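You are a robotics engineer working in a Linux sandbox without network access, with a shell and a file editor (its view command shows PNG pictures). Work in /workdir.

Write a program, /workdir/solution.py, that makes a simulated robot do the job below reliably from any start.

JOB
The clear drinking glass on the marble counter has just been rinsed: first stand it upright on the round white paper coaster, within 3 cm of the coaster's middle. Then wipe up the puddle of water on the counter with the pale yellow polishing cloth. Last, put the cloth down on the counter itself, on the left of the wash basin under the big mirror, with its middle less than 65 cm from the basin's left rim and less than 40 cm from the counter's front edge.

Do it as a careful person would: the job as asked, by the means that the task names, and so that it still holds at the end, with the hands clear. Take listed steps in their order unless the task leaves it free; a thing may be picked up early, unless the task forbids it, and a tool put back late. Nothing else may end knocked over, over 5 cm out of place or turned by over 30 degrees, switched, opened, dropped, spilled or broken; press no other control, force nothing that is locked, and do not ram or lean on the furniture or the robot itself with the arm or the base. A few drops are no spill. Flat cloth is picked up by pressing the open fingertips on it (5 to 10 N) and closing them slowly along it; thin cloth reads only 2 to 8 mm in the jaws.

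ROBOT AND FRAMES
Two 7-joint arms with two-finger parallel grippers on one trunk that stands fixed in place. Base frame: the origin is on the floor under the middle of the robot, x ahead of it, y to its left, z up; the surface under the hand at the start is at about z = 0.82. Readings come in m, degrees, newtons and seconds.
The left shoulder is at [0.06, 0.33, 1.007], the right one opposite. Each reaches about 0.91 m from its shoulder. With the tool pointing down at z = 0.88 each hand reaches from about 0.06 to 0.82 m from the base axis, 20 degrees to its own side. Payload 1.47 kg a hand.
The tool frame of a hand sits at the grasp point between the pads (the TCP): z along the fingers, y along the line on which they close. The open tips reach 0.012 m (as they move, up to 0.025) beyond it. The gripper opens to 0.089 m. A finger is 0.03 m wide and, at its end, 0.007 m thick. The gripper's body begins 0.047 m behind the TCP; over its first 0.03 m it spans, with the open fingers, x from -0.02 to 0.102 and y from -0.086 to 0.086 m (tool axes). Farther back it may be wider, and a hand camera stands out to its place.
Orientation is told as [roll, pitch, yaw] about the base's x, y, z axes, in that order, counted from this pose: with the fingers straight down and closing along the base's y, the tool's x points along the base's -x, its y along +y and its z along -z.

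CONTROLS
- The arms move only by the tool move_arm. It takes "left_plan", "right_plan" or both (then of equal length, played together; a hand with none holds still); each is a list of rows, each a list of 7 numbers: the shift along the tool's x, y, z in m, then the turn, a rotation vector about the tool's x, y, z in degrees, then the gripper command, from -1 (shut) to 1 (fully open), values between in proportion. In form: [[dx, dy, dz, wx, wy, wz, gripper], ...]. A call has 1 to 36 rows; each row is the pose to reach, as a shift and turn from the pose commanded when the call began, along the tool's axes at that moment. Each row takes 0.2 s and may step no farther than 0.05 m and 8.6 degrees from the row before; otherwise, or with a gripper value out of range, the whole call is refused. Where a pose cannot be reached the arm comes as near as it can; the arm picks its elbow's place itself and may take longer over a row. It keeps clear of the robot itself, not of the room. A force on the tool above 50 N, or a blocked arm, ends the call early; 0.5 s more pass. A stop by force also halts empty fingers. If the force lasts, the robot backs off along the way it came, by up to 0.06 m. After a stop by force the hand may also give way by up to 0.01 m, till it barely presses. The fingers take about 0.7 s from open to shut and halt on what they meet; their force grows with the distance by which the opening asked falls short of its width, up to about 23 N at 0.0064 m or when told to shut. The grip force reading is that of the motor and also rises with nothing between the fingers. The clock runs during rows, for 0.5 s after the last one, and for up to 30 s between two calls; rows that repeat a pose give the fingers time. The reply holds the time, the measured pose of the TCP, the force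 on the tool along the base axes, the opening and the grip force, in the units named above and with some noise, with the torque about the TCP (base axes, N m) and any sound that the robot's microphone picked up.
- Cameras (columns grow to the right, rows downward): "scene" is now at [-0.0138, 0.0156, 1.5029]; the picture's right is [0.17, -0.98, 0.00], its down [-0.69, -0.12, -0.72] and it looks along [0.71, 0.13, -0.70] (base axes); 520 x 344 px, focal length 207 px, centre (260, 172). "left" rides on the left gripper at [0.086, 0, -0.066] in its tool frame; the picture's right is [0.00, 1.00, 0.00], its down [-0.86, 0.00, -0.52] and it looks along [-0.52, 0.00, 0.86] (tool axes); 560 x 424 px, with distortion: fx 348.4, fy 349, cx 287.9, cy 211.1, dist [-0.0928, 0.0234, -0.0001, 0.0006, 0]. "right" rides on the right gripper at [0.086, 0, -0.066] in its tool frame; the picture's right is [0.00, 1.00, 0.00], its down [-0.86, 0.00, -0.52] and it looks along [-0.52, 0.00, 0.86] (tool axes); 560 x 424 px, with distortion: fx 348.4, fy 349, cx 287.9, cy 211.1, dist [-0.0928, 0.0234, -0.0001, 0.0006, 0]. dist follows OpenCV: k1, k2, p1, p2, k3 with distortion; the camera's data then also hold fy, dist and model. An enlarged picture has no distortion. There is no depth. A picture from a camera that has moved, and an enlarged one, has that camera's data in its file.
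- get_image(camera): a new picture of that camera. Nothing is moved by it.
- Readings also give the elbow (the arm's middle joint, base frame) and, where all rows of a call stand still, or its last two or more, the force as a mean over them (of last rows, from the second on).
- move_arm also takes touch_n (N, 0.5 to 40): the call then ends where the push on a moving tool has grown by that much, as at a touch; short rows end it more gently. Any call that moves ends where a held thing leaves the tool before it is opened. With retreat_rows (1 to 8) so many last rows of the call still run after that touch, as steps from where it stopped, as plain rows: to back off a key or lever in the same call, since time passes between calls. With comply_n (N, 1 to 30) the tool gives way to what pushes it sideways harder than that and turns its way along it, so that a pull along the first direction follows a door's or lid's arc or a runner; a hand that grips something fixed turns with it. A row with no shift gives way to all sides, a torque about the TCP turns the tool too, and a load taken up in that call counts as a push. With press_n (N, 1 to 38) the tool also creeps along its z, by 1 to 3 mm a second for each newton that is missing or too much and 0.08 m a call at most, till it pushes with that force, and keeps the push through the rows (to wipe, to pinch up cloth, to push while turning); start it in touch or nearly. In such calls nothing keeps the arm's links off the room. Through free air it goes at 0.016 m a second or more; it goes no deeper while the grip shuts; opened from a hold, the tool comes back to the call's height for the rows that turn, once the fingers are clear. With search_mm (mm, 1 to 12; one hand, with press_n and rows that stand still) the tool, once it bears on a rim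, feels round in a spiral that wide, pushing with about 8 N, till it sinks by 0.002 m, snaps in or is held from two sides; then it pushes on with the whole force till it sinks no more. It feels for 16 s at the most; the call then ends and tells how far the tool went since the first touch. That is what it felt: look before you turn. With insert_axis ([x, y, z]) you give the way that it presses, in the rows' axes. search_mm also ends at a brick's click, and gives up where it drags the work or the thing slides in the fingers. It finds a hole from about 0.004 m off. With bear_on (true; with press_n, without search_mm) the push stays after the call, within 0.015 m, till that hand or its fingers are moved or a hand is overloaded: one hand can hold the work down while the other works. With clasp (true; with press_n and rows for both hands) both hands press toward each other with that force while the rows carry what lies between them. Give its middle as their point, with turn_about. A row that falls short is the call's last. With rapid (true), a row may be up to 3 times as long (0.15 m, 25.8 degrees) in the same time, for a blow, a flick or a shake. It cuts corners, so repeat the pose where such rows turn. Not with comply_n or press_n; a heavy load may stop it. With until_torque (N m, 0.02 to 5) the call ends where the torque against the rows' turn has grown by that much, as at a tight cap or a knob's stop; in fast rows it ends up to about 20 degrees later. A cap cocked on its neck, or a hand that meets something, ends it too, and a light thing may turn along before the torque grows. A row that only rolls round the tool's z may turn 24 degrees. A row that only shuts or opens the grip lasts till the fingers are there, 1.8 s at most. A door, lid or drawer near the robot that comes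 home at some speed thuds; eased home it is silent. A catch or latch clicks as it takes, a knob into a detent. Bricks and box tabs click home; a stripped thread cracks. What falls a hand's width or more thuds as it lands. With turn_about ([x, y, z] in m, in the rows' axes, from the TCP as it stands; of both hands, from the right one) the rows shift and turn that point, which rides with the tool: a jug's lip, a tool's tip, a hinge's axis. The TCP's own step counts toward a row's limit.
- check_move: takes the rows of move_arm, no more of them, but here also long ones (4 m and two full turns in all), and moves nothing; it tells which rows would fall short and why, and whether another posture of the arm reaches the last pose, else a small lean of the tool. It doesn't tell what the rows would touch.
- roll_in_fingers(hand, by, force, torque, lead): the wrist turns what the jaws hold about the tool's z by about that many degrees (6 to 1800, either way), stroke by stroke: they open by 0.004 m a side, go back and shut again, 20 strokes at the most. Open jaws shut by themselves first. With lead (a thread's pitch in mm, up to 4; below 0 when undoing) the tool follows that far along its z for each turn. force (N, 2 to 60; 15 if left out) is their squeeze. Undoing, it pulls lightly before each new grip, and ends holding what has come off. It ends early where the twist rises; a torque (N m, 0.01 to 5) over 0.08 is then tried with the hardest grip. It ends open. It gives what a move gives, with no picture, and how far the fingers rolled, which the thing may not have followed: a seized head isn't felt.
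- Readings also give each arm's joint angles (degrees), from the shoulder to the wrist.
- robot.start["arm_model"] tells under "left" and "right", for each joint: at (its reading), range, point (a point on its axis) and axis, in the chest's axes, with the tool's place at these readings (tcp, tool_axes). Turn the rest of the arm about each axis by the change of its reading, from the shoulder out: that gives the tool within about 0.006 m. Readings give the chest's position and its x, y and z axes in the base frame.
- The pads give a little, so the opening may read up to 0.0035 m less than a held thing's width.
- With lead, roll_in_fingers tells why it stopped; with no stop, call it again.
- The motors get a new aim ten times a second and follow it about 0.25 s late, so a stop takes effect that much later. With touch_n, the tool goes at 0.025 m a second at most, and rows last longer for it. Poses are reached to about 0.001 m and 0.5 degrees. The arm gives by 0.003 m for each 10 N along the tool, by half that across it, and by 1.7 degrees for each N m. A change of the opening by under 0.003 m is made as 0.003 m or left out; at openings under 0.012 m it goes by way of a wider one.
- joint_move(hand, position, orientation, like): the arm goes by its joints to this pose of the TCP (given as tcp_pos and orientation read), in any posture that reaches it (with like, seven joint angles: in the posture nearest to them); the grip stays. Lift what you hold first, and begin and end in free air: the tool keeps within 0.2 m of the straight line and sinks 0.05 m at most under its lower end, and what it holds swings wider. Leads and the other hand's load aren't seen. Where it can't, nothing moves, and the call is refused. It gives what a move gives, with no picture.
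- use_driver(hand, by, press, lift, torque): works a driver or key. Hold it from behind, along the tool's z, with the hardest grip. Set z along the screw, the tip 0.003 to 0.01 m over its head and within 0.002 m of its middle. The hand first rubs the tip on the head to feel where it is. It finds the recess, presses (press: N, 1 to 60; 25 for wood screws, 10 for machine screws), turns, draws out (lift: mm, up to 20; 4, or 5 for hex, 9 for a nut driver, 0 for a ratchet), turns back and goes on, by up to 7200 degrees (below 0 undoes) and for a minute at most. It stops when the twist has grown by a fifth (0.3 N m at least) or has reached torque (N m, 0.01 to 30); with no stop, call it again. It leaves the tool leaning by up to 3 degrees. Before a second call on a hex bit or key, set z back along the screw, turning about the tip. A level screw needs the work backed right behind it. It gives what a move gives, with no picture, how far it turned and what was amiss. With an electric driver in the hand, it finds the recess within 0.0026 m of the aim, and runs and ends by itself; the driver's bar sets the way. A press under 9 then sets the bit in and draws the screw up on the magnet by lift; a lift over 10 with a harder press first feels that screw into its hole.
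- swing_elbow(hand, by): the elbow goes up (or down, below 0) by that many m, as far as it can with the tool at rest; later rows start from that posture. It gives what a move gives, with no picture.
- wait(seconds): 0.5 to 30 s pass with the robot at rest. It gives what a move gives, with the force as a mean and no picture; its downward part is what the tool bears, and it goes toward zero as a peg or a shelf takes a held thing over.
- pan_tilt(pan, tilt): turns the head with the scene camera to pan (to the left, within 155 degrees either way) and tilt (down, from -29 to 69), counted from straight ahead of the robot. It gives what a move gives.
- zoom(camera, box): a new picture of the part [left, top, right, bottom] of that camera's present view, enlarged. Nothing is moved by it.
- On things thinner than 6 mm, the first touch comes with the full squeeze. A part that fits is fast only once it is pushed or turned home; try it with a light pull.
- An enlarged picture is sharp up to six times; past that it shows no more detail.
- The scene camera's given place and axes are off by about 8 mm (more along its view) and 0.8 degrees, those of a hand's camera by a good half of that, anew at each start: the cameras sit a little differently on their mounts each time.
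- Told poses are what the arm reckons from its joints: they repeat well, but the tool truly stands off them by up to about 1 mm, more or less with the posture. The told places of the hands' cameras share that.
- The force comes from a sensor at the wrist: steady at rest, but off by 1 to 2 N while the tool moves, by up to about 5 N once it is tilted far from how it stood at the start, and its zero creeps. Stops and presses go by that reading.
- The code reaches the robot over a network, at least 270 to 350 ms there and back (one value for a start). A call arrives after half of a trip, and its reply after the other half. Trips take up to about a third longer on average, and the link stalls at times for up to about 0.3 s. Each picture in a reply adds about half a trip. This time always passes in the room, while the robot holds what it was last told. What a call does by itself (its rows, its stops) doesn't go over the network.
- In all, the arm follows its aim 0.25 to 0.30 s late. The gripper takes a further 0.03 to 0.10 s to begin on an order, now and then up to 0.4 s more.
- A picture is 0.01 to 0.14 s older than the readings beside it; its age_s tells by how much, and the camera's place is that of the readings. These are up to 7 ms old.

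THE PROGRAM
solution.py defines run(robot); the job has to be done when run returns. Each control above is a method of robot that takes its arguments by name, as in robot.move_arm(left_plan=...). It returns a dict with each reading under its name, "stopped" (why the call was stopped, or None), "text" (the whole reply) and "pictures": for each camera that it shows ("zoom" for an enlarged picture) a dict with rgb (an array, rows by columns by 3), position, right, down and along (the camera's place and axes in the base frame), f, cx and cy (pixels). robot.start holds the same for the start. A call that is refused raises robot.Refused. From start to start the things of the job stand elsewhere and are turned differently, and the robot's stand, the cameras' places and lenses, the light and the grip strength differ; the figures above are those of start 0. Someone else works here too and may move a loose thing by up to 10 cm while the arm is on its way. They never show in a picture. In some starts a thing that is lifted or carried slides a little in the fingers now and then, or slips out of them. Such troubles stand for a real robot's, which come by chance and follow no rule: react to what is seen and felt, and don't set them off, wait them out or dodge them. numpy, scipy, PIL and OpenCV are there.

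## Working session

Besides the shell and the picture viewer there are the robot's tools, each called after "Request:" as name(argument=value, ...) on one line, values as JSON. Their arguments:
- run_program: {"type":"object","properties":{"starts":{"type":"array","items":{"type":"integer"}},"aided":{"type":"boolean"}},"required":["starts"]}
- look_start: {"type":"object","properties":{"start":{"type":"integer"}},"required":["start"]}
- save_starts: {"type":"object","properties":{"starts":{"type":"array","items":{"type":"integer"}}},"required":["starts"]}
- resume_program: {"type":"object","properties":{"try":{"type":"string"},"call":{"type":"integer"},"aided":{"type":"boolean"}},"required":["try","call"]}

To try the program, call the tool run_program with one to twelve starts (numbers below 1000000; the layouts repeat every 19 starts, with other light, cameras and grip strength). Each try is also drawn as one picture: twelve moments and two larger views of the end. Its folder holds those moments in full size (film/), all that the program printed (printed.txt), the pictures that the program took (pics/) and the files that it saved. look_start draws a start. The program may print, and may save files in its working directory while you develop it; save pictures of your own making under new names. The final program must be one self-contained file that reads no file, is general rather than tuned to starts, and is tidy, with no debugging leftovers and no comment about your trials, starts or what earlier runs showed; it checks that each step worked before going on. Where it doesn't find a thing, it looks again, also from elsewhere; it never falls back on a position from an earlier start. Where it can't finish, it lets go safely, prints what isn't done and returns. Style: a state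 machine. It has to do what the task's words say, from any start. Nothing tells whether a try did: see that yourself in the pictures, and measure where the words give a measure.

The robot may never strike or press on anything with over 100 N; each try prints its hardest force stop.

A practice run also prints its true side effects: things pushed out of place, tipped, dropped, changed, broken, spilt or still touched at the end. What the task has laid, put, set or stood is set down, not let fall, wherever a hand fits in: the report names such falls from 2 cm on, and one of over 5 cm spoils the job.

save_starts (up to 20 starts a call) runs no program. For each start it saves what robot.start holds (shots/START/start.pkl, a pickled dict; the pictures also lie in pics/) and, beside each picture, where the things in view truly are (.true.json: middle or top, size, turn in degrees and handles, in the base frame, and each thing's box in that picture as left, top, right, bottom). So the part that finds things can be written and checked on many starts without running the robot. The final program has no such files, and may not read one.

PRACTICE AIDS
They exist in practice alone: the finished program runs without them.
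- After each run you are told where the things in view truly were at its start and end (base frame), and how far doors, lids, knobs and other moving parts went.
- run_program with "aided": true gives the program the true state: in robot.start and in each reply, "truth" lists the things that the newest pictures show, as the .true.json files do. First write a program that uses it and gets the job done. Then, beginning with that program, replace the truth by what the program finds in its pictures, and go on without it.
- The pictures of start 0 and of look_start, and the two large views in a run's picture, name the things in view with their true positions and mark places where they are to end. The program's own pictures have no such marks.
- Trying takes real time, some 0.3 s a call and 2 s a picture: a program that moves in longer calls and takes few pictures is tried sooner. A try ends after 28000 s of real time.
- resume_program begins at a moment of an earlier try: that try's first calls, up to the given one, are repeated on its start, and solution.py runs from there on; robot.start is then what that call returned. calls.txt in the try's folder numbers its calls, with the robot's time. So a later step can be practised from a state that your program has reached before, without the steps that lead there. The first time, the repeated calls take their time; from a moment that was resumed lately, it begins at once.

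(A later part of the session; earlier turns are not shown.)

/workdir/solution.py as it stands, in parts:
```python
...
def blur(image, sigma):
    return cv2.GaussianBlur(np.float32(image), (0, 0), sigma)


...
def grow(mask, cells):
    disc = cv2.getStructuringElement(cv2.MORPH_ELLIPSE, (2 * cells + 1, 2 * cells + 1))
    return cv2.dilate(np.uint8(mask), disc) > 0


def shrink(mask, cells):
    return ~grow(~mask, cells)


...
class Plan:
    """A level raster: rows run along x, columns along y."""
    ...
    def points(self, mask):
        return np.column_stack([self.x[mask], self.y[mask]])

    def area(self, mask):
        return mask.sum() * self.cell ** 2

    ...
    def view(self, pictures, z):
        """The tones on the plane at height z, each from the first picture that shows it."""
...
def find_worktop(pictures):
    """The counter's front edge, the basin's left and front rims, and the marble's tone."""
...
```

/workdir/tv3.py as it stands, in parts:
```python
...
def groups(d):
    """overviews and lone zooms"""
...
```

```bash
cd /workdir && awk '/^check_dry/{f=1} f' runs/012_start20/trace.txt | cut -c1-190 | head -30; echo; awk '/^wipe/{f=1} f' runs/012_start27/trace.txt | cut -c1-190 | head -42; ls runs/012_start20/pics | grep png | tr '\n' ' '
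```

```text
check_dry glass [0.643 0.266] coaster [0.642 0.267] cloth [ 0.714 -0.107  0.925]
   143.7 right 6  [0.3308, -0.0832, 0.9673] F [-0.1, 0.0, 0.0] op 0.0069 24.7 q [33, -20, 8, 137, 4, 63, 118] 
   146.7 right 10  [0.4754, -0.1425, 1.0497] F [-0.2, -0.6, -0.6] op 0.0069 23.3 q [32, -5, -8, 108, 0, 76, 25] 
   149.1 right 6  [0.4759, -0.1426, 1.0496] F [0.2, -0.6, 0.1] op 0.0444 0.0 q [32, -4, -8, 108, 0, 76, 25] 
   151.2 right 4  [0.4759, -0.1425, 1.0497] F [0.0, -0.6, 0.4] op 0.0 20.4 q [32, -4, -8, 108, 0, 76, 25] 
recover glass [0.643 0.266] coaster [0.642 0.267] cloth [ 0.714 -0.107  0.925]
   155.8 right 10  [0.4759, -0.1426, 1.0497] F [0.1, -0.4, 0.3] op 0.0672 0.1 q [32, -4, -8, 108, 0, 76, 25] 
seek_cloth glass [0.643 0.266] coaster [0.642 0.267] cloth [ 0.714 -0.107  0.925]
   159.7 right 15  [0.2988, -0.669, 1.1321] F [0.5, 0.1, 0.2] op 0.0888 0.0 q [9, -20, -51, 101, -15, 92, 14] 
sight_cloth glass [0.643 0.266] coaster [0.642 0.267] cloth [ 0.714 -0.107  0.925]
   167.0 right 17  [0.824, -0.4668, 1.0932] F [-4.6, -0.3, 1.9] op 0.0896 0.3 q [9, 35, -27, 72, 21, 34, -8] stops so far: 1, the hardest at 50 N stopped in row 17 (right hand): the force on
recover glass [0.643 0.266] coaster [0.642 0.267] cloth [ 0.714 -0.107  0.925]
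seek_cloth glass [0.643 0.266] coaster [0.642 0.267] cloth [ 0.714 -0.107  0.925]
   172.2 right 15  [0.2985, -0.6669, 1.1347] F [0.7, -0.4, 0.0] op 0.0888 0.1 q [7, -20, -49, 101, -15, 92, 14] stops so far: 1, the hardest at 50 N
sight_cloth glass [0.643 0.266] coaster [0.642 0.267] cloth [ 0.714 -0.107  0.925]
   179.7 right 17  [0.8181, -0.5099, 1.0948] F [-1.4, -0.1, 2.1] op 0.0892 0.4 q [7, 37, -30, 68, 22, 37, -7] stops so far: 2, the hardest at 50 N stopped in row 16 (right hand): the force o
recover glass [0.643 0.266] coaster [0.642 0.267] cloth [ 0.714 -0.107  0.925]
seek_cloth glass [0.643 0.266] coaster [0.642 0.267] cloth [ 0.714 -0.107  0.925]
   184.7 right 14  [0.2999, -0.6694, 1.13] F [-0.3, -0.5, -0.1] op 0.0888 0.1 q [7, -19, -50, 102, -14, 91, 13] stops so far: 2, the hardest at 50 N
sight_cloth glass [0.643 0.266] coaster [0.642 0.267] cloth [ 0.714 -0.107  0.925]
   192.0 right 17  [0.8232, -0.4625, 1.0914] F [-1.9, 0.0, 2.0] op 0.0896 1.0 q [8, 34, -25, 72, 19, 34, -6] stops so far: 3, the hardest at 50 N stopped in row 16 (right hand): the force on
recover glass [0.643 0.266] coaster [0.642 0.267] cloth [ 0.714 -0.107  0.925]
seek_cloth glass [0.643 0.266] coaster [0.642 0.267] cloth [ 0.714 -0.107  0.925]
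   197.2 right 15  [0.299, -0.6686, 1.1324] F [0.5, -0.6, 0.0] op 0.0888 0.0 q [5, -18, -48, 101, -14, 91, 13] stops so far: 3, the hardest at 50 N
sight_cloth glass [0.643 0.266] coaster [0.642 0.267] cloth [ 0.714 -0.107  0.925]
   204.6 right 17  [0.8245, -0.4513, 1.0931] F [-4.4, -0.6, 1.7] op 0.0892 0.6 q [9, 34, -25, 73, 19, 33, -7] stops so far: 4, the hardest at 50 N stopped in row 17 (right hand): the force o
recover glass [0.643 0.266] coaster [0.642 0.267] cloth [ 0.714 -0.107  0.925]
seek_cloth glass [0.643 0.266] coaster [0.642 0.267] cloth [ 0.714 -0.107  0.925]
   209.8 right 15  [0.299, -0.6662, 1.1332] F [0.3, -0.2, -0.2] op 0.0888 0.0 q [4, -18, -48, 101, -14, 92, 13] stops so far: 4, the hardest at 50 N
sight_cloth glass [0.643 0.266] coaster [0.642 0.267] cloth [ 0.714 -0.107  0.925]

wipe glass [0.57  0.143] coaster [0.569 0.143] cloth [ 0.717 -0.111  0.915]
   120.1 right 15  [0.3737, -0.1506, 1.0493] F [0.4, 0.0, -0.3] op 0.007 19.3 q [50, -24, -16, 126, -7, 77, 116] 
   123.0 right 10  [0.36, -0.0784, 0.88] F [0.2, 0.0, -0.1] op 0.007 20.0 q [51, -8, -11, 141, -2, 47, 121] 
   125.0 right 7 {'touch_n': 3} [0.36, -0.0782, 0.8614] F [-0.1, -0.1, 1.3] op 0.007 20.3 q [51, -6, -11, 142, -2, 43, 120] stopped in row 4 (right hand): the force on the tool changed by as
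   132.5 right 33 {'press_n': 5} [0.3954, 0.0443, 0.8578] F [0.4, -1.9, 5.2] op 0.007 19.7 q [52, 14, -4, 119, 1, 47, 126] 
   137.1 right 6  [0.3948, 0.0449, 0.8581] F [-0.5, -0.1, 0.7] op 0.0445 0.1 q [52, 14, -4, 118, 1, 48, 126] 
   138.4 right 2  [0.3952, 0.0439, 0.8939] F [0.0, 0.1, 0.1] op 0.0445 0.0 q [52, 11, -4, 116, 1, 53, 127] 
   140.5 right 4  [0.3953, 0.0439, 0.8944] F [0.0, 0.0, 0.0] op 0.0 18.3 q [52, 11, -4, 116, 1, 53, 127] 
recover glass [0.57  0.143] coaster [0.569 0.143] cloth [ 0.717 -0.111  0.915]
   146.3 right 10  [0.3952, 0.0439, 0.8943] F [-0.1, -0.1, 0.1] op 0.0671 0.0 q [52, 11, -4, 116, 1, 53, 127] 
   148.0 right 4  [0.3949, 0.0436, 0.9704] F [0.0, -0.1, -0.3] op 0.0671 0.0 q [52, 6, -4, 109, 0, 65, 127] 
seek_cloth glass [0.57  0.143] coaster [0.569 0.143] cloth [ 0.717 -0.111  0.915]
   152.7 right 19  [0.2991, -0.6699, 1.128] F [0.4, -0.4, -0.3] op 0.0889 0.0 q [40, -44, -60, 99, -38, 104, 34] 
sight_cloth glass [0.57  0.143] coaster [0.569 0.143] cloth [ 0.717 -0.111  0.915]
   160.7 right 17  [0.8267, -0.4306, 1.0934] F [-4.1, -1.4, 0.6] op 0.0893 0.0 q [133, -50, -110, 70, -69, 48, 34] stops so far: 1, the hardest at 50 N stopped in row 17 (right hand): the fo
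recover glass [0.57  0.143] coaster [0.569 0.143] cloth [ 0.717 -0.111  0.915]
seek_cloth glass [0.57  0.143] coaster [0.569 0.143] cloth [ 0.717 -0.111  0.915]
   166.7 right 15  [0.3, -0.6665, 1.1321] F [-0.1, 0.0, -0.3] op 0.0889 0.0 q [40, -43, -59, 99, -38, 104, 34] stops so far: 1, the hardest at 50 N
sight_cloth glass [0.57  0.143] coaster [0.569 0.143] cloth [ 0.717 -0.111  0.915]
   175.0 right 17  [0.3412, -0.0251, 1.099] F [-0.1, 0.0, 0.0] op 0.0889 0.0 q [76, -39, -23, 138, -24, 49, 19] stops so far: 1, the hardest at 50 N
pinch_cloth glass [0.57  0.143] coaster [0.569 0.143] cloth [0.438 0.006 0.825]
   178.5 right 5  [0.4375, 0.0053, 0.9701] F [0.4, 0.0, 0.2] op 0.0889 0.0 q [62, -8, -16, 134, -34, 33, 59] stops so far: 1, the hardest at 50 N
   185.4 right 16 {'touch_n': 4} [0.4384, 0.0064, 0.8489] F [0.6, -0.2, 2.5] op 0.0889 0.1 q [59, 8, -18, 137, -54, 14, 80] stops so far: 1, the hardest at 50 N stopped in row 15 (right hand
   187.1 right 4 {'press_n': 7} [0.4392, 0.0075, 0.8473] F [-0.8, -0.7, 6.0] op 0.0893 0.8 q [58, 8, -18, 137, -55, 14, 80] stops so far: 1, the hardest at 50 N
   192.3 right 17 {'press_n': 7} [0.4366, 0.0089, 0.8577] F [0.9, 1.3, 9.0] op 0.0199 14.2 q [58, 7, -17, 137, -53, 15, 79] stops so far: 1, the hardest at 50 N
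   193.6 right 2  [0.4364, 0.0089, 0.8577] F [0.7, 1.5, 9.2] op 0.0191 19.9 q [58, 6, -17, 137, -53, 15, 79] stops so far: 1, the hardest at 50 N
   197.7 right 12  [0.4365, 0.0088, 1.0709] F [0.3, 0.1, -0.1] op 0.0183 18.0 q [60, -13, -11, 123, -26, 48, 50] stops so far: 1, the hardest at 50 N
wipe glass [0.57  0.143] coaster [0.569 0.143] cloth [0.438 0.006 0.825]
   201.7 right 16  [0.3748, -0.1525, 1.0503] F [0.1, 0.1, 0.1] op 0.0168 15.0 q [47, -24, -14, 125, -6, 78, 114] stops so far: 1, the hardest at 50 N
   204.6 right 10  [0.3603, -0.0776, 0.8798] F [-0.1, -0.1, 0.6] op 0.0168 15.4 q [51, -8, -10, 141, -2, 47, 121] stops so far: 1, the hardest at 50 N
   206.7 right 6 {'touch_n': 3} [0.3606, -0.0776, 0.8615] F [0.1, 0.0, 2.1] op 0.0168 14.9 q [50, -6, -10, 142, -2, 43, 120] stops so far: 1, the hardest at 50 N stopped in row 3 (right hand
   214.2 right 33 {'press_n': 5} [0.3954, 0.0435, 0.8575] F [0.5, -1.7, 4.2] op 0.0168 15.3 q [52, 14, -4, 119, 1, 47, 126] stops so far: 1, the hardest at 50 N
   221.7 right 33 {'press_n': 5} [0.3594, -0.076, 0.856] F [0.1, 2.0, 5.4] op 0.0168 14.8 q [45, -5, -5, 143, 0, 42, 119] stops so far: 1, the hardest at 50 N
   229.8 right 36 {'press_n': 5} [0.3631, 0.0611, 0.856] F [0.6, -2.0, 5.5] op 0.0168 15.5 q [48, 13, 4, 121, -1, 46, 132] stops so far: 1, the hardest at 50 N
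   235.5 right 24 {'press_n': 5} [0.4154, 0.0731, 0.8562] F [0.3, -1.8, 5.4] op 0.0168 15.1 q [46, 20, 3, 110, -1, 50, 128] stops so far: 1, the hardest at 50 N
   243.6 right 36 {'press_n': 5} [0.3621, -0.0762, 0.856] F [1.8, 0.1, 4.9] op 0.0168 15.0 q [39, -5, 1, 142, 0, 42, 118] stops so far: 1, the hardest at 50 N
   248.9 right 22 {'press_n': 5} [0.3333, -0.0818, 0.8556] F [0.4, 1.5, 5.4] op 0.0168 15.5 q [39, -9, 3, 147, 1, 42, 120] stops so far: 1, the hardest at 50 N
check_dry glass [0.57  0.143] coaster [0.569 0.143] cloth [0.438 0.006 0.825]
   250.9 right 6  [0.3334, -0.0831, 0.9678] F [0.4, 0.0, -0.6] op 0.0168 14.9 q [38, -20, 4, 136, 2, 63, 120] stops so far: 1, the hardest at 50 N
   254.4 right 10  [0.4789, -0.1382, 1.0492] F [0.3, -0.1, -0.6] op 0.0148 20.5 q [37, -4, -12, 107, -1, 76, 25] stops so far: 1, the hardest at 50 N
lay_cloth glass [0.57  0.143] coaster [0.569 0.143] cloth [0.438 0.006 0.825]
   256.1 right 1  [0.4792, -0.1385, 1.0503] F [0.2, -0.1, -0.8] op 0.0148 20.0 q [37, -4, -12, 107, -1, 77, 25] stops so far: 1, the hardest at 50 N
000_left.png 000_right.png 000_scene.png 004_scene.png 005_zoom.png 006_zoom.png 007_zoom.png 008_zoom.png 009_zoom.png 010_zoom.png 013_left.png 015_left.png 018_left.png 020_left.png 033_left.png 040_left.png 041_zoom.png 044_scene.png 045_zoom.png 046_zoom.png 047_zoom.png 048_zoom.png 049_zoom.png 050_zoom.png 053_right.png 055_right.png 058_right.png 090_scene.png 091_zoom.png 092_zoom.png 093_zoom.png 094_zoom.png 095_zoom.png 096_zoom.png 101_scene.png 102_zoom.png 103_zoom.png 104_zoom.png 105_zoom.png 106_zoom.png 107_zoom.png 112_scene.png 113_zoom.png 114_zoom.png 115_zoom.png 116_zoom.png 117_zoom.png 118_zoom.png 123_scene.png 124_zoom.png 125_zoom.png 126_zoom.png 127_zoom.png 128_zoom.png 129_zoom.png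 134_scene.png 135_zoom.png 136_zoom.png 137_zoom.png 138_zoom.png 139_zoom.png 140_zoom.png 145_scene.png 146_zoom.png 147_zoom.png 148_zoom.png 149_zoom.png 150_zoom.png 151_zoom.png 156_scene.png 157_zoom.png 158_zoom.png 159_zoom.png 160_zoom.png 161_zoom.png 162_zoom.png 166_scene.png 167_zoom.png 168_zoom.png 169_zoom.png 170_zoom.png 171_zoom.png 172_zoom.png 
```

View /workdir/runs/012_start20/film.png

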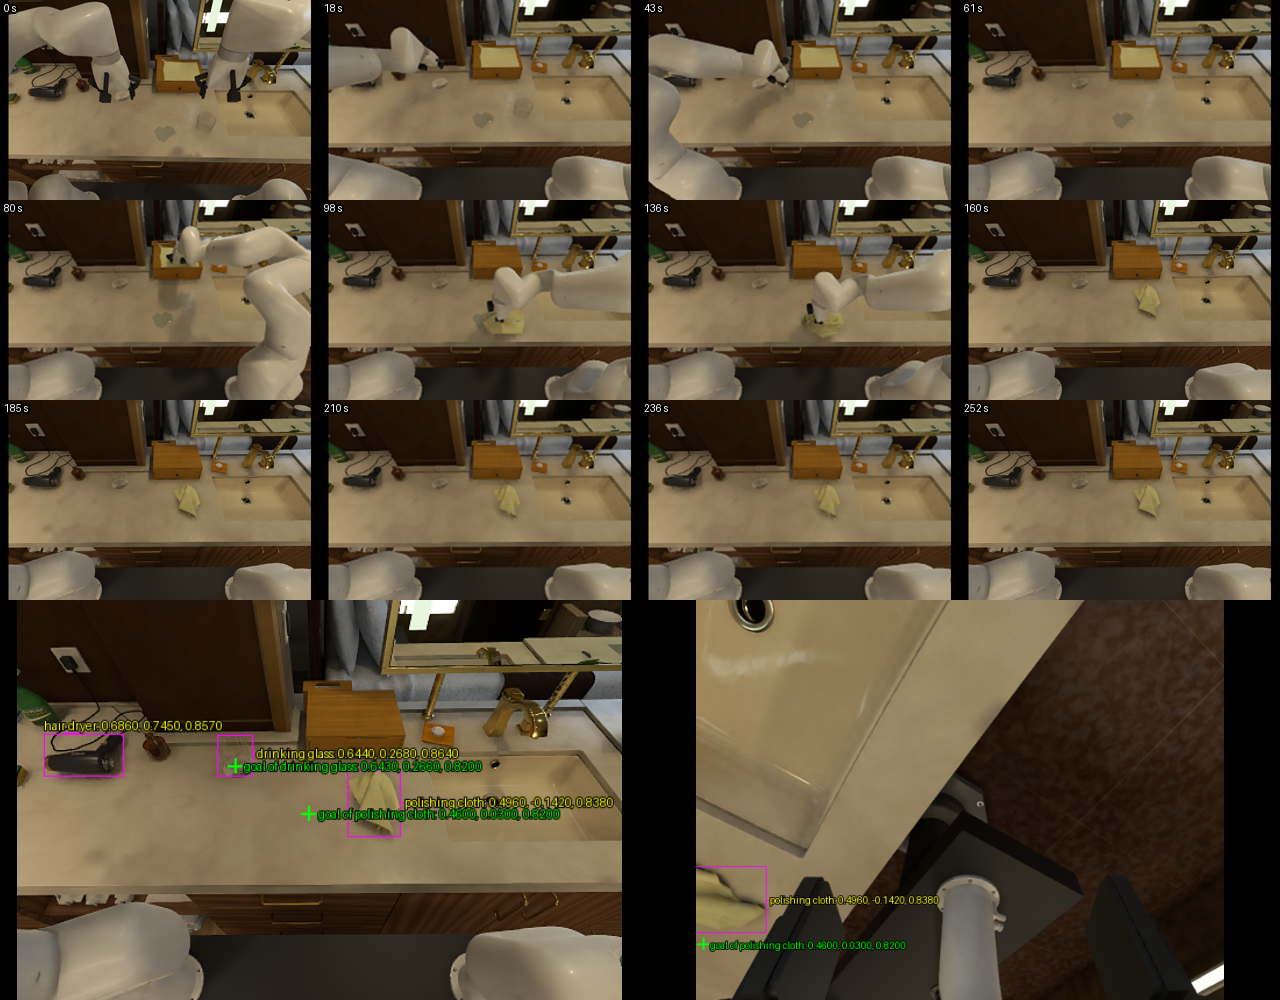

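```bash
cd /workdir && cat > tv11.py <<'E'
import sys,glob,re; sys.path.insert(0,'.')
from solution import *
from tv3 import groups,seq
tiles=[]
for a in sys.argv[1:]:
    d,k=a.split(':'); ov,lone=groups(d); W=find_worktop(ov[0]); o=ov[int(k)]
    plan=Plan(0.15,1.1,-0.6,0.55,0.002)
    tone,seen=plan.view(o,0.93)
    light,green,blue=np.moveaxis(blur(tone-W.marble,0.8),-1,0)
    seen&=light>-1.3
    yellow=seen&(1.5*green-blue>0.14)&(green>-0.08)&(green<0.2)&(blue<-0.03)
    yellow=grow(shrink(yellow,3),3)
    G=tone[...,0]+(tone[...,1]-tone[...,2])/3
    im=np.clip(np.exp(np.dstack([G+tone[...,2],G,G-tone[...,1]]))*1.2,0,255).astype(np.uint8)
    im[grow(yellow,1)&~yellow]=(0,0,255)
    lab,n=ndimage.label(yellow)
    for i in range(1,n+1):
        m=lab==i
        if plan.area(m)>0.001: print(a,'blob',plan.points(m).mean(0).round(2),'area %.4f'%plan.area(m),'tone',np.round([np.median(c[m]) for c in (light,green,blue)],2),'thick %.3f'%(ndimage.distance_transform_edt(m).max()*plan.cell))
    print(W)
    tiles.append(im[::-1,::-1])
while len(tiles)%2: tiles.append(tiles[0]*0)
cv2.imwrite('tmp/cl.png',np.vstack([np.hstack(tiles[i:i+2]) for i in range(0,len(tiles),2)]))
E
python3 tv11.py runs/012_start20:1 runs/012_start20:2 runs/012_start27:2 runs/012_start23:2
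```

```text
runs/012_start20:1 blob [ 0.75 -0.12] area 0.0424 tone [ 0.14  0.04 -0.19] thick 0.095
runs/012_start20:1 blob [ 1.02 -0.39] area 0.0148 tone [-0.2  -0.05 -0.35] thick 0.024
Worktop(edge=0.25200000000000006, rim=-0.33399999999999963, basin_front=0.3700000000000002, marble=array([ 4.629332  , -0.11652184, -0.2942624 ], dtype=float32))
runs/012_start20:2 blob [ 0.43 -0.13] area 0.0153 tone [ 0.05  0.03 -0.2 ] thick 0.053
runs/012_start20:2 blob [ 1.01 -0.42] area 0.0122 tone [-0.21 -0.05 -0.35] thick 0.026
runs/012_start20:2 blob [ 1.06 -0.25] area 0.0016 tone [-0.13 -0.05 -0.31] thick 0.012
Worktop(edge=0.25200000000000006, rim=-0.33399999999999963, basin_front=0.3700000000000002, marble=array([ 4.629332  , -0.11652184, -0.2942624 ], dtype=float32))
runs/012_start27:2 blob [0.36 0.01] area 0.0162 tone [ 0.04  0.02 -0.2 ] thick 0.056
runs/012_start27:2 blob [ 1.01 -0.42] area 0.0161 tone [-0.24 -0.04 -0.28] thick 0.024
runs/012_start27:2 blob [ 1.07 -0.24] area 0.0025 tone [-0.25 -0.04 -0.28] thick 0.020
Worktop(edge=0.25600000000000006, rim=-0.3239999999999996, basin_front=0.3740000000000002, marble=array([ 4.6259737 , -0.1076932 , -0.30820847], dtype=float32))
runs/012_start23:2 blob [ 0.73 -0.16] area 0.0259 tone [ 0.13  0.04 -0.2 ] thick 0.062
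runs/012_start23:2 blob [ 1.05 -0.42] area 0.0165 tone [-0.25 -0.03 -0.29] thick 0.027
Worktop(edge=0.25400000000000006, rim=-0.37999999999999967, basin_front=0.3740000000000002, marble=array([ 4.7114563 , -0.1784792 , -0.32358932], dtype=float32))
```

View /workdir/tmp/cl.png

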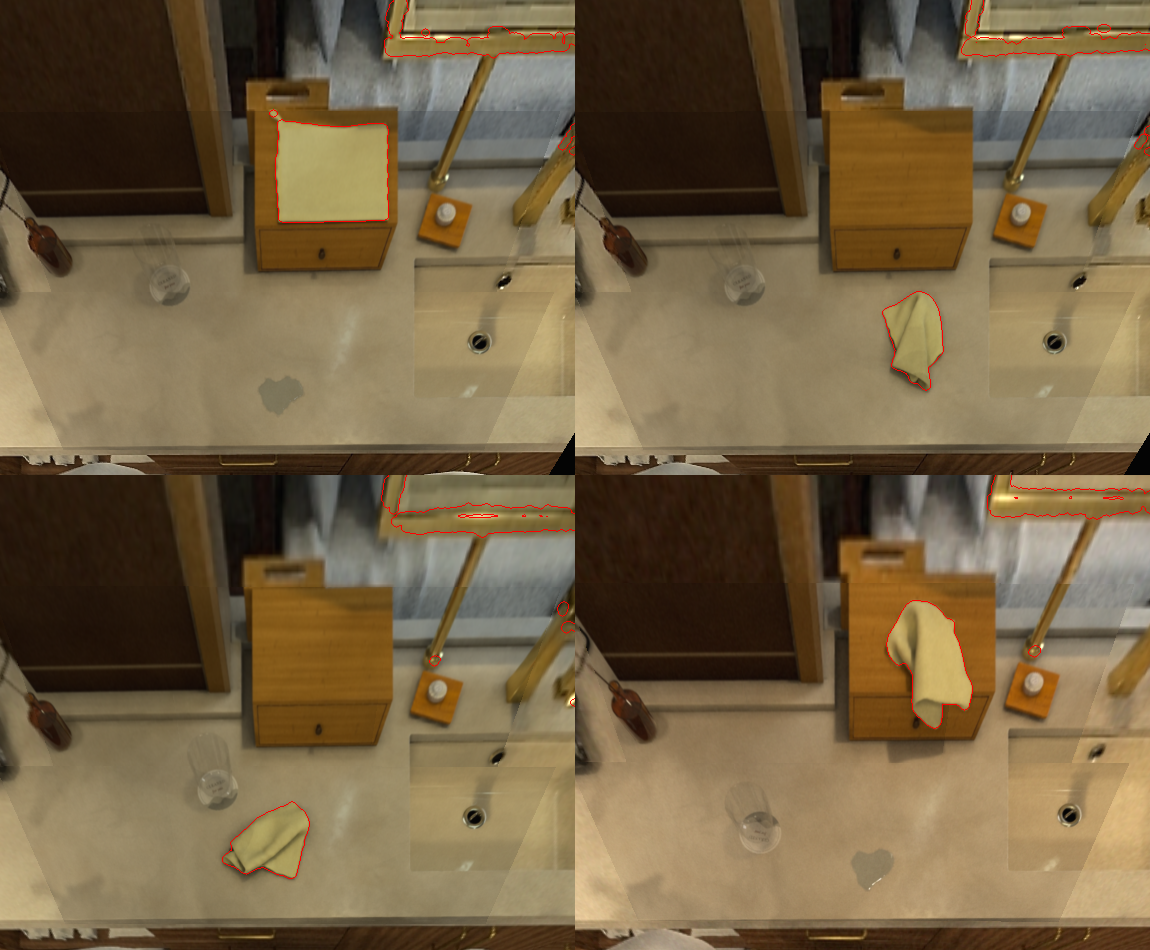

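```bash
cd /workdir && for s in 26 21; do echo == $s; awk '/^sight_puddle/{exit} {print}' runs/012_start$s/trace.txt | cut -c1-150; ls runs/012_start$s/pics | grep png | tr '\n' ' '; done; echo; for s in 23 25 26; do awk '/^pinch_cloth/{f=1} /^wipe/{f=0} f' runs/012_start$s/trace.txt | cut -c1-130; done
```

```text
== 26
unfold glass None coaster None cloth None
   7.5 left 34  [0.3009, 0.6703, 1.1301] F [0.3, 0.0, 0.0] op 0.0889 0.2 q [-19, -12, -31, 101, -6, 90, 6] 
   7.5 right 34  [0.2997, -0.67, 1.1303] F [-0.1, -0.1, 0.1] op 0.0889 0.1 q [-10, -14, -37, 102, -9, 90, 8] 
survey glass None coaster None cloth None
sight_coaster glass None coaster [0.643 0.146] cloth None
   19.9 right 22  [0.6141, 0.1214, 1.0011] F [0.0, 0.2, -0.2] op 0.0889 0.1 q [28, 27, 14, 88, -10, 35, 6] 
sight_glass glass None coaster [0.635 0.162] cloth None
   23.4 right 10  [0.538, -0.249, 1.0006] F [0.2, 0.0, 0.4] op 0.0889 0.0 q [10, -17, 0, 141, 0, 25, 0] 
grasp_glass glass [ 0.564 -0.226] coaster [0.635 0.162] cloth None
   25.5 right 2  [0.5555, -0.187, 0.9594] F [0.3, -0.2, -0.2] op 0.0488 0.2 q [10, -7, 6, 138, -5, 19, 9] 
sight_glass glass [ 0.564 -0.226] coaster [0.635 0.162] cloth None
   27.6 right 3  [0.4846, -0.2501, 0.999] F [0.2, 0.0, -0.6] op 0.0885 0.1 q [12, -28, -2, 150, -2, 26, 1] 
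grasp_glass glass [ 0.525 -0.238] coaster [0.635 0.162] cloth None
   29.5 right 2  [0.5183, -0.1996, 0.9599] F [0.3, -0.4, -0.2] op 0.0488 0.1 q [12, -14, 5, 145, -4, 19, 9] 
   34.7 right 5 {'touch_n': 5} [0.5109, -0.201, 0.8877] F [0.3, 0.0, -0.3] op 0.0488 0.0 q [6, -6, 9, 151, -15, 5, 18] 
   36.8 right 3  [0.5112, -0.2011, 0.8878] F [0.4, -1.8, 1.6] op 0.0199 0.4 q [6, -6, 9, 151, -15, 5, 18] 
   38.2 right 2  [0.511, -0.2008, 0.8883] F [0.2, 0.8, 1.4] op 0.0105 27.3 q [6, -6, 9, 151, -15, 6, 18] 
   39.9 right 4  [0.5111, -0.2022, 0.9113] F [0.2, -0.1, -2.8] op 0.0101 28.2 q [9, -9, 7, 150, -9, 10, 13] 
carry_glass glass [ 0.519 -0.241] coaster [0.635 0.162] cloth None
   42.0 right 6  [0.5342, -0.1023, 0.9128] F [-0.1, -0.3, -3.2] op 0.0101 27.6 q [13, 1, 12, 139, -11, 11, 14] 
   44.1 right 6  [0.5573, -0.0053, 0.9116] F [0.2, -0.1, -2.9] op 0.0101 27.6 q [18, 13, 15, 124, -17, 14, 18] 
   46.2 right 6  [0.5834, 0.0928, 0.9121] F [0.2, -0.8, -3.0] op 0.0101 27.7 q [24, 26, 16, 104, -21, 21, 18] 
   48.3 right 6  [0.6074, 0.1938, 0.912] F [-0.1, -0.1, -3.1] op 0.0097 28.0 q [33, 43, 16, 77, -21, 32, 16] 
set_glass glass [0.635 0.162] coaster [0.635 0.161] cloth None
   50.9 right 4 {'touch_n': 3} [0.6085, 0.1933, 0.8908] F [-0.3, -0.1, -2.1] op 0.0097 27.9 q [33, 44, 15, 78, -22, 30, 17] stopped in row 4 (right ha
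   54.1 right 8  [0.6084, 0.1935, 0.8906] F [0.0, -0.1, 0.1] op 0.0304 0.1 q [33, 44, 15, 78, -22, 30, 17] 
   55.8 right 4  [0.6076, 0.1932, 0.9691] F [0.0, 0.3, 0.0] op 0.0304 0.0 q [32, 40, 17, 73, -19, 40, 14] 
check_glass glass [0.635 0.162] coaster [0.635 0.161] cloth None
   57.2 right 2  [0.606, 0.137, 0.9803] F [0.3, 0.3, 0.5] op 0.0889 0.0 q [25, 30, 20, 89, -16, 32, 10] 
000_left.png 000_right.png 000_scene.png 004_scene.png 005_zoom.png 006_zoom.png 007_zoom.png 008_zoom.png 009_zoom.png 010_zoom.png 013_right.png 015_right.png 018_right.png 020_right.png 022_right.png 034_right.png 040_right.png 041_zoom.png 044_scene.png 045_zoom.png 046_zoom.png 047_zoom.png 048_zoom.png 049_zoom.png 050_zoom.png 053_right.png 055_right.png 058_right.png 084_zoom.png 093_scene.png 094_zoom.png 095_zoom.png 096_zoom.png 097_zoom.png 098_zoom.png 099_zoom.png == 21
unfold glass None coaster None cloth None
   7.5 left 34  [0.3003, 0.6707, 1.1309] F [-0.2, 0.1, -0.4] op 0.0887 0.0 q [-4, -16, -43, 101, -10, 90, 10] 
   7.5 right 34  [0.2995, -0.6714, 1.131] F [0.3, -0.2, -0.2] op 0.0887 0.1 q [-12, -14, -36, 101, -8, 90, 7] 
survey glass None coaster None cloth None
sight_coaster glass None coaster [0.646 0.386] cloth None
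   17.1 left 12  [0.6075, 0.3813, 0.9983] F [0.4, 0.6, 0.3] op 0.0887 0.1 q [19, -4, -24, 129, -4, 25, 3] 
sight_glass glass None coaster [0.649 0.396] cloth None
   21.2 left 14  [0.6003, -0.1414, 0.9986] F [1.1, 0.4, -0.2] op 0.0887 0.0 q [42, 27, 0, 87, 1, 34, 0] 
grasp_glass glass [ 0.633 -0.157] coaster [0.649 0.396] cloth None
   23.3 left 2  [0.6589, -0.1261, 0.9587] F [0.9, 0.2, -0.4] op 0.049 0.3 q [37, 38, 0, 77, 2, 35, -5] 
   27.6 left 5 {'touch_n': 5} [0.6576, -0.1259, 0.8877] F [0.6, 0.6, 0.0] op 0.049 0.0 q [36, 42, 1, 82, 2, 27, -5] 
   29.6 left 3  [0.6577, -0.1258, 0.8879] F [0.7, 0.5, 0.1] op 0.0197 0.1 q [36, 42, 1, 82, 2, 27, -5] 
   31.1 left 2  [0.6572, -0.126, 0.8885] F [0.1, -0.2, 2.2] op 0.0095 27.9 q [36, 42, 2, 81, 3, 27, -6] 
   32.8 left 4  [0.6583, -0.1259, 0.9108] F [1.0, 0.4, -3.5] op 0.0092 28.0 q [36, 40, 1, 81, 2, 29, -5] 
carry_glass glass [ 0.632 -0.156] coaster [0.649 0.396] cloth None
   34.8 left 6  [0.6571, -0.0115, 0.912] F [0.8, 0.1, -3.4] op 0.0092 28.2 q [29, 28, 0, 100, 5, 22, -8] 
   36.8 left 6  [0.6572, -0.0114, 0.9123] F [0.5, 0.5, -0.3] op 0.0224 0.0 q [29, 28, 1, 101, 5, 22, -8] 
   38.9 left 4  [0.6571, -0.0112, 0.913] F [1.7, 1.0, 0.3] op 0.0085 28.1 q [29, 28, 0, 101, 5, 22, -8] 
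recover glass [ 0.635 -0.046] coaster [0.649 0.396] cloth None
   43.1 left 8  [0.6572, -0.0113, 0.9131] F [0.8, 0.2, -0.3] op 0.0309 0.0 q [29, 28, 0, 100, 5, 22, -8] 
   44.5 left 3  [0.6571, -0.011, 0.9691] F [0.8, 0.3, -0.2] op 0.0309 0.0 q [29, 24, 0, 97, 4, 30, -7] 
survey glass [ 0.635 -0.046] coaster [0.649 0.396] cloth None
   50.9 left 20  [0.3017, 0.6711, 1.1285] F [0.3, -0.2, -0.1] op 0.0887 0.1 q [0, -16, -46, 102, -11, 90, 11] 
sight_coaster glass [ 0.635 -0.046] coaster [0.649 0.387] cloth None
   58.8 left 12  [0.6102, 0.382, 0.9984] F [0.5, 0.0, 0.0] op 0.0887 0.1 q [22, -4, -28, 128, -4, 25, 3] 
sight_glass glass [ 0.635 -0.046] coaster [0.649 0.396] cloth None
   63.1 left 11  [0.6095, -0.0367, 1.0002] F [0.6, 0.2, -0.3] op 0.0887 0.1 q [42, 16, -9, 103, 5, 30, -3] 
grasp_glass glass [ 0.642 -0.052] coaster [0.649 0.396] cloth None
   65.3 left 3  [0.6643, -0.0182, 0.9602] F [0.5, 0.0, -0.4] op 0.049 0.1 q [36, 35, -8, 74, 7, 56, -8] 
sight_glass glass [ 0.642 -0.052] coaster [0.649 0.396] cloth None
   68.1 left 3  [0.6622, -0.0457, 0.9989] F [0.7, 0.6, -0.4] op 0.0887 0.0 q [39, 26, -9, 90, 6, 33, -4] 
grasp_glass glass [ 0.695 -0.066] coaster [0.649 0.396] cloth None
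   70.8 left 2  [0.716, -0.0328, 0.9597] F [0.7, 0.3, -0.3] op 0.049 0.0 q [33, 40, -7, 70, 9, 45, -8] 
   75.3 left 5 {'touch_n': 5} [0.7161, -0.0305, 0.8844] F [0.6, 0.3, -0.3] op 0.049 0.0 q [33, 44, -6, 76, 9, 36, -9] 
   76.9 left 3  [0.7159, -0.0303, 0.8847] F [0.8, 0.0, -0.2] op 0.0204 0.0 q [33, 44, -6, 76, 9, 36, -9] 
   78.4 left 2  [0.7158, -0.031, 0.8857] F [-0.4, -1.8, 1.7] op 0.0092 28.0 q [32, 44, -6, 76, 9, 36, -9] 
   80.0 left 4  [0.7161, -0.0303, 0.9072] F [0.5, 0.1, -3.3] op 0.0092 27.9 q [33, 42, -6, 75, 8, 38, -8] 
carry_glass glass [ 0.695 -0.065] coaster [0.649 0.396] cloth None
   82.1 left 6  [0.6992, 0.086, 0.9081] F [0.5, -0.1, -3.5] op 0.0092 27.6 q [30, 30, -10, 96, 12, 30, -12] 
   84.2 left 6  [0.6832, 0.2053, 0.9088] F [0.2, -0.2, -3.4] op 0.0092 28.2 q [23, 21, -13, 110, 14, 26, -14] 
   86.3 left 6  [0.6642, 0.3195, 0.9087] F [0.1, -0.5, -3.6] op 0.0092 27.6 q [18, 16, -17, 117, 15, 23, -15] 
   88.5 left 6  [0.6446, 0.4371, 0.9101] F [0.0, 0.4, -3.0] op 0.0092 27.9 q [10, 14, -21, 119, 16, 23, -16] 
set_glass glass [0.649 0.396] coaster [0.649 0.398] cloth None
   91.2 left 4 {'touch_n': 3} [0.6447, 0.437, 0.8859] F [0.2, -0.1, -1.8] op 0.0092 27.6 q [9, 17, -19, 120, 19, 20, -19] stopped in row 4 (left hand)
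   94.1 left 8  [0.645, 0.4361, 0.8855] F [0.2, 0.0, 0.0] op 0.0309 0.1 q [9, 17, -19, 120, 19, 19, -19] 
   96.7 left 5  [0.6442, 0.4367, 0.9695] F [0.1, 0.1, -0.4] op 0.0309 0.0 q [12, 9, -23, 116, 10, 31, -11] 
check_glass glass [0.649 0.396] coaster [0.649 0.398] cloth None
   98.1 left 2  [0.6112, 0.3914, 0.979] F [0.2, 0.5, -0.2] op 0.0887 0.1 q [16, -2, -22, 130, -1, 21, 1] 
000_left.png 000_right.png 000_scene.png 004_scene.png 005_zoom.png 006_zoom.png 007_zoom.png 008_zoom.png 009_zoom.png 010_zoom.png 013_left.png 015_left.png 018_left.png 035_scene.png 036_zoom.png 037_zoom.png 038_zoom.png 039_zoom.png 040_zoom.png 041_zoom.png 044_left.png 046_left.png 049_left.png 051_left.png 054_left.png 066_left.png 072_left.png 073_zoom.png 076_scene.png 077_zoom.png 078_zoom.png 079_zoom.png 080_zoom.png 081_zoom.png 082_zoom.png 085_right.png 087_right.png 090_right.png 092_right.png 108_scene.png 109_zoom.png 110_zoom.png 111_zoom.png 112_zoom.png 113_zoom.png 114_zoom.png 116_right.png 119_right.png 141_zoom.png 149_scene.png 150_zoom.png 151_zoom.png 152_zoom.png 153_zoom.png 154_zoom.png 155_zoom.png 
pinch_cloth glass [0.453 0.209] coaster [0.457 0.21 ] cloth [ 0.714 -0.159  0.925]
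   79.2 right 4  [0.7148, -0.1595, 0.9844] F [0.0, 0.0, 0.3] op 0.0885 0.0 q [21, 21, -6, 99, -7, 31, 17] 
   83.2 right 10 {'touch_n': 4} [0.7145, -0.1598, 0.9384] F [-0.1, 0.2, 1.7] op 0.0885 0.4 q [21, 24, -6, 102, -8, 25, 18] stopped
   84.9 right 4 {'press_n': 7} [0.7163, -0.1598, 0.937] F [-1.9, -0.4, 5.5] op 0.0891 1.8 q [21, 24, -6, 102, -8, 24, 18] 
   89.4 right 17 {'press_n': 7} [0.7151, -0.1597, 0.9482] F [0.6, -0.3, 8.8] op 0.0141 1.6 q [21, 23, -6, 102, -8, 25, 18] 
   91.1 right 2  [0.7147, -0.1598, 0.9481] F [0.7, -0.3, 8.9] op 0.0075 15.8 q [21, 23, -6, 102, -8, 25, 18] 
   94.4 right 12  [0.7157, -0.1588, 1.1596] F [0.3, 0.0, -0.1] op 0.0075 14.9 q [20, 19, -4, 72, -5, 59, 13] 
   97.2 right 6  [0.7155, -0.1588, 1.1599] F [0.1, 0.1, 0.1] op 0.0444 0.1 q [20, 19, -4, 72, -5, 59, 13] 
   99.5 right 4  [0.7155, -0.1588, 1.16] F [0.3, 0.0, 0.1] op 0.0 22.8 q [20, 19, -4, 72, -5, 59, 13] 
recover glass [0.453 0.209] coaster [0.457 0.21 ] cloth [ 0.714 -0.159  0.925]
   105.4 right 10  [0.7155, -0.1588, 1.16] F [0.2, 0.0, 0.1] op 0.0669 0.1 q [20, 19, -4, 72, -5, 59, 13] 
seek_cloth glass [0.453 0.209] coaster [0.457 0.21 ] cloth [ 0.714 -0.159  0.925]
   109.8 right 17  [0.2996, -0.67, 1.1323] F [0.2, 0.4, 0.2] op 0.0879 0.1 q [-6, -15, -41, 101, -10, 90, 9] 
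sight_cloth glass [0.453 0.209] coaster [0.457 0.21 ] cloth [ 0.714 -0.159  0.925]
   118.9 right 17  [0.7265, -0.1582, 1.099] F [-0.1, 0.4, 0.0] op 0.0879 0.0 q [18, 19, -4, 83, 2, 47, -1] 
pinch_cloth glass [0.453 0.209] coaster [0.457 0.21 ] cloth [ 0.753 -0.144  0.935]
   121.4 right 3  [0.7524, -0.1435, 0.9949] F [-0.1, 0.4, -0.1] op 0.0879 0.1 q [25, 29, -11, 86, -2, 36, 13] 
   125.8 right 10 {'touch_n': 4} [0.7534, -0.1439, 0.9417] F [0.3, 0.3, 2.3] op 0.0879 0.6 q [24, 32, -10, 90, -2, 29, 14] stopped
   127.5 right 4 {'press_n': 7} [0.7553, -0.1441, 0.94] F [-1.7, -0.1, 5.0] op 0.0888 2.2 q [24, 32, -10, 90, -2, 29, 14] 
   135.7 right 17 {'press_n': 7} [0.7526, -0.145, 0.9508] F [0.9, -0.4, 8.2] op 0.0165 4.2 q [25, 31, -10, 91, -2, 29, 13] 
   137.3 right 2  [0.7529, -0.1454, 0.9508] F [1.1, -1.0, 8.9] op 0.0117 27.4 q [24, 31, -10, 90, -2, 29, 14] 
   141.4 right 12  [0.7546, -0.1434, 1.163] F [-0.2, 0.1, 0.0] op 0.0111 26.8 q [22, 32, -9, 53, 0, 66, 11] 
pinch_cloth glass [0.689 0.162] coaster [0.683 0.163] cloth [ 0.765 -0.11   0.925]
   69.8 right 4  [0.7641, -0.1102, 0.9851] F [0.0, 0.1, 0.1] op 0.0887 0.1 q [28, 34, -12, 79, -1, 38, 14] 
   73.6 right 11 {'touch_n': 4} [0.7654, -0.1098, 0.9388] F [0.1, 0.2, 1.9] op 0.0887 0.1 q [27, 36, -12, 83, -1, 32, 15] stopped 
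   75.2 right 4 {'press_n': 7} [0.7673, -0.1099, 0.9378] F [-1.3, 0.0, 5.7] op 0.0892 0.6 q [27, 37, -11, 82, -1, 32, 15] 
   82.9 right 17 {'press_n': 7} [0.7648, -0.111, 0.9488] F [0.5, -1.2, 9.1] op 0.0151 1.8 q [28, 36, -12, 83, -1, 32, 15] 
   84.3 right 2  [0.7645, -0.1108, 0.9487] F [1.0, -0.7, 8.4] op 0.0077 19.6 q [28, 35, -12, 84, -1, 32, 16] 
   87.6 right 12  [0.7473, -0.115, 1.1598] F [0.2, 0.0, -0.4] op 0.0077 19.1 q [26, 32, -11, 52, -1, 66, 13] 
pinch_cloth glass [0.633 0.175] coaster [0.635 0.161] cloth [ 0.813 -0.1    0.925]
   79.7 right 4  [0.8129, -0.1, 0.9847] F [0.3, 0.1, -0.6] op 0.0889 0.0 q [21, 47, -5, 58, -4, 46, 16] 
   83.5 right 10 {'touch_n': 4} [0.8132, -0.0993, 0.937] F [0.3, -0.3, 1.4] op 0.0889 0.2 q [22, 48, -5, 63, -4, 40, 16] stopped i
   85.3 right 4 {'press_n': 7} [0.8157, -0.0995, 0.9364] F [-1.4, -0.2, 4.6] op 0.0889 0.1 q [21, 49, -5, 62, -4, 40, 16] 
   93.0 right 17 {'press_n': 7} [0.814, -0.0999, 0.9472] F [1.5, -0.4, 9.1] op 0.0148 1.3 q [22, 47, -6, 63, -5, 39, 17] 
   99.0 right 2  [0.8138, -0.0996, 0.947] F [0.4, -0.1, 9.2] op 0.0082 15.8 q [21, 47, -5, 63, -4, 40, 16] 
   102.3 right 12  [0.7474, -0.1198, 1.1578] F [0.1, 0.1, -0.9] op 0.0074 15.0 q [22, 31, -5, 54, -4, 65, 14] 
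```

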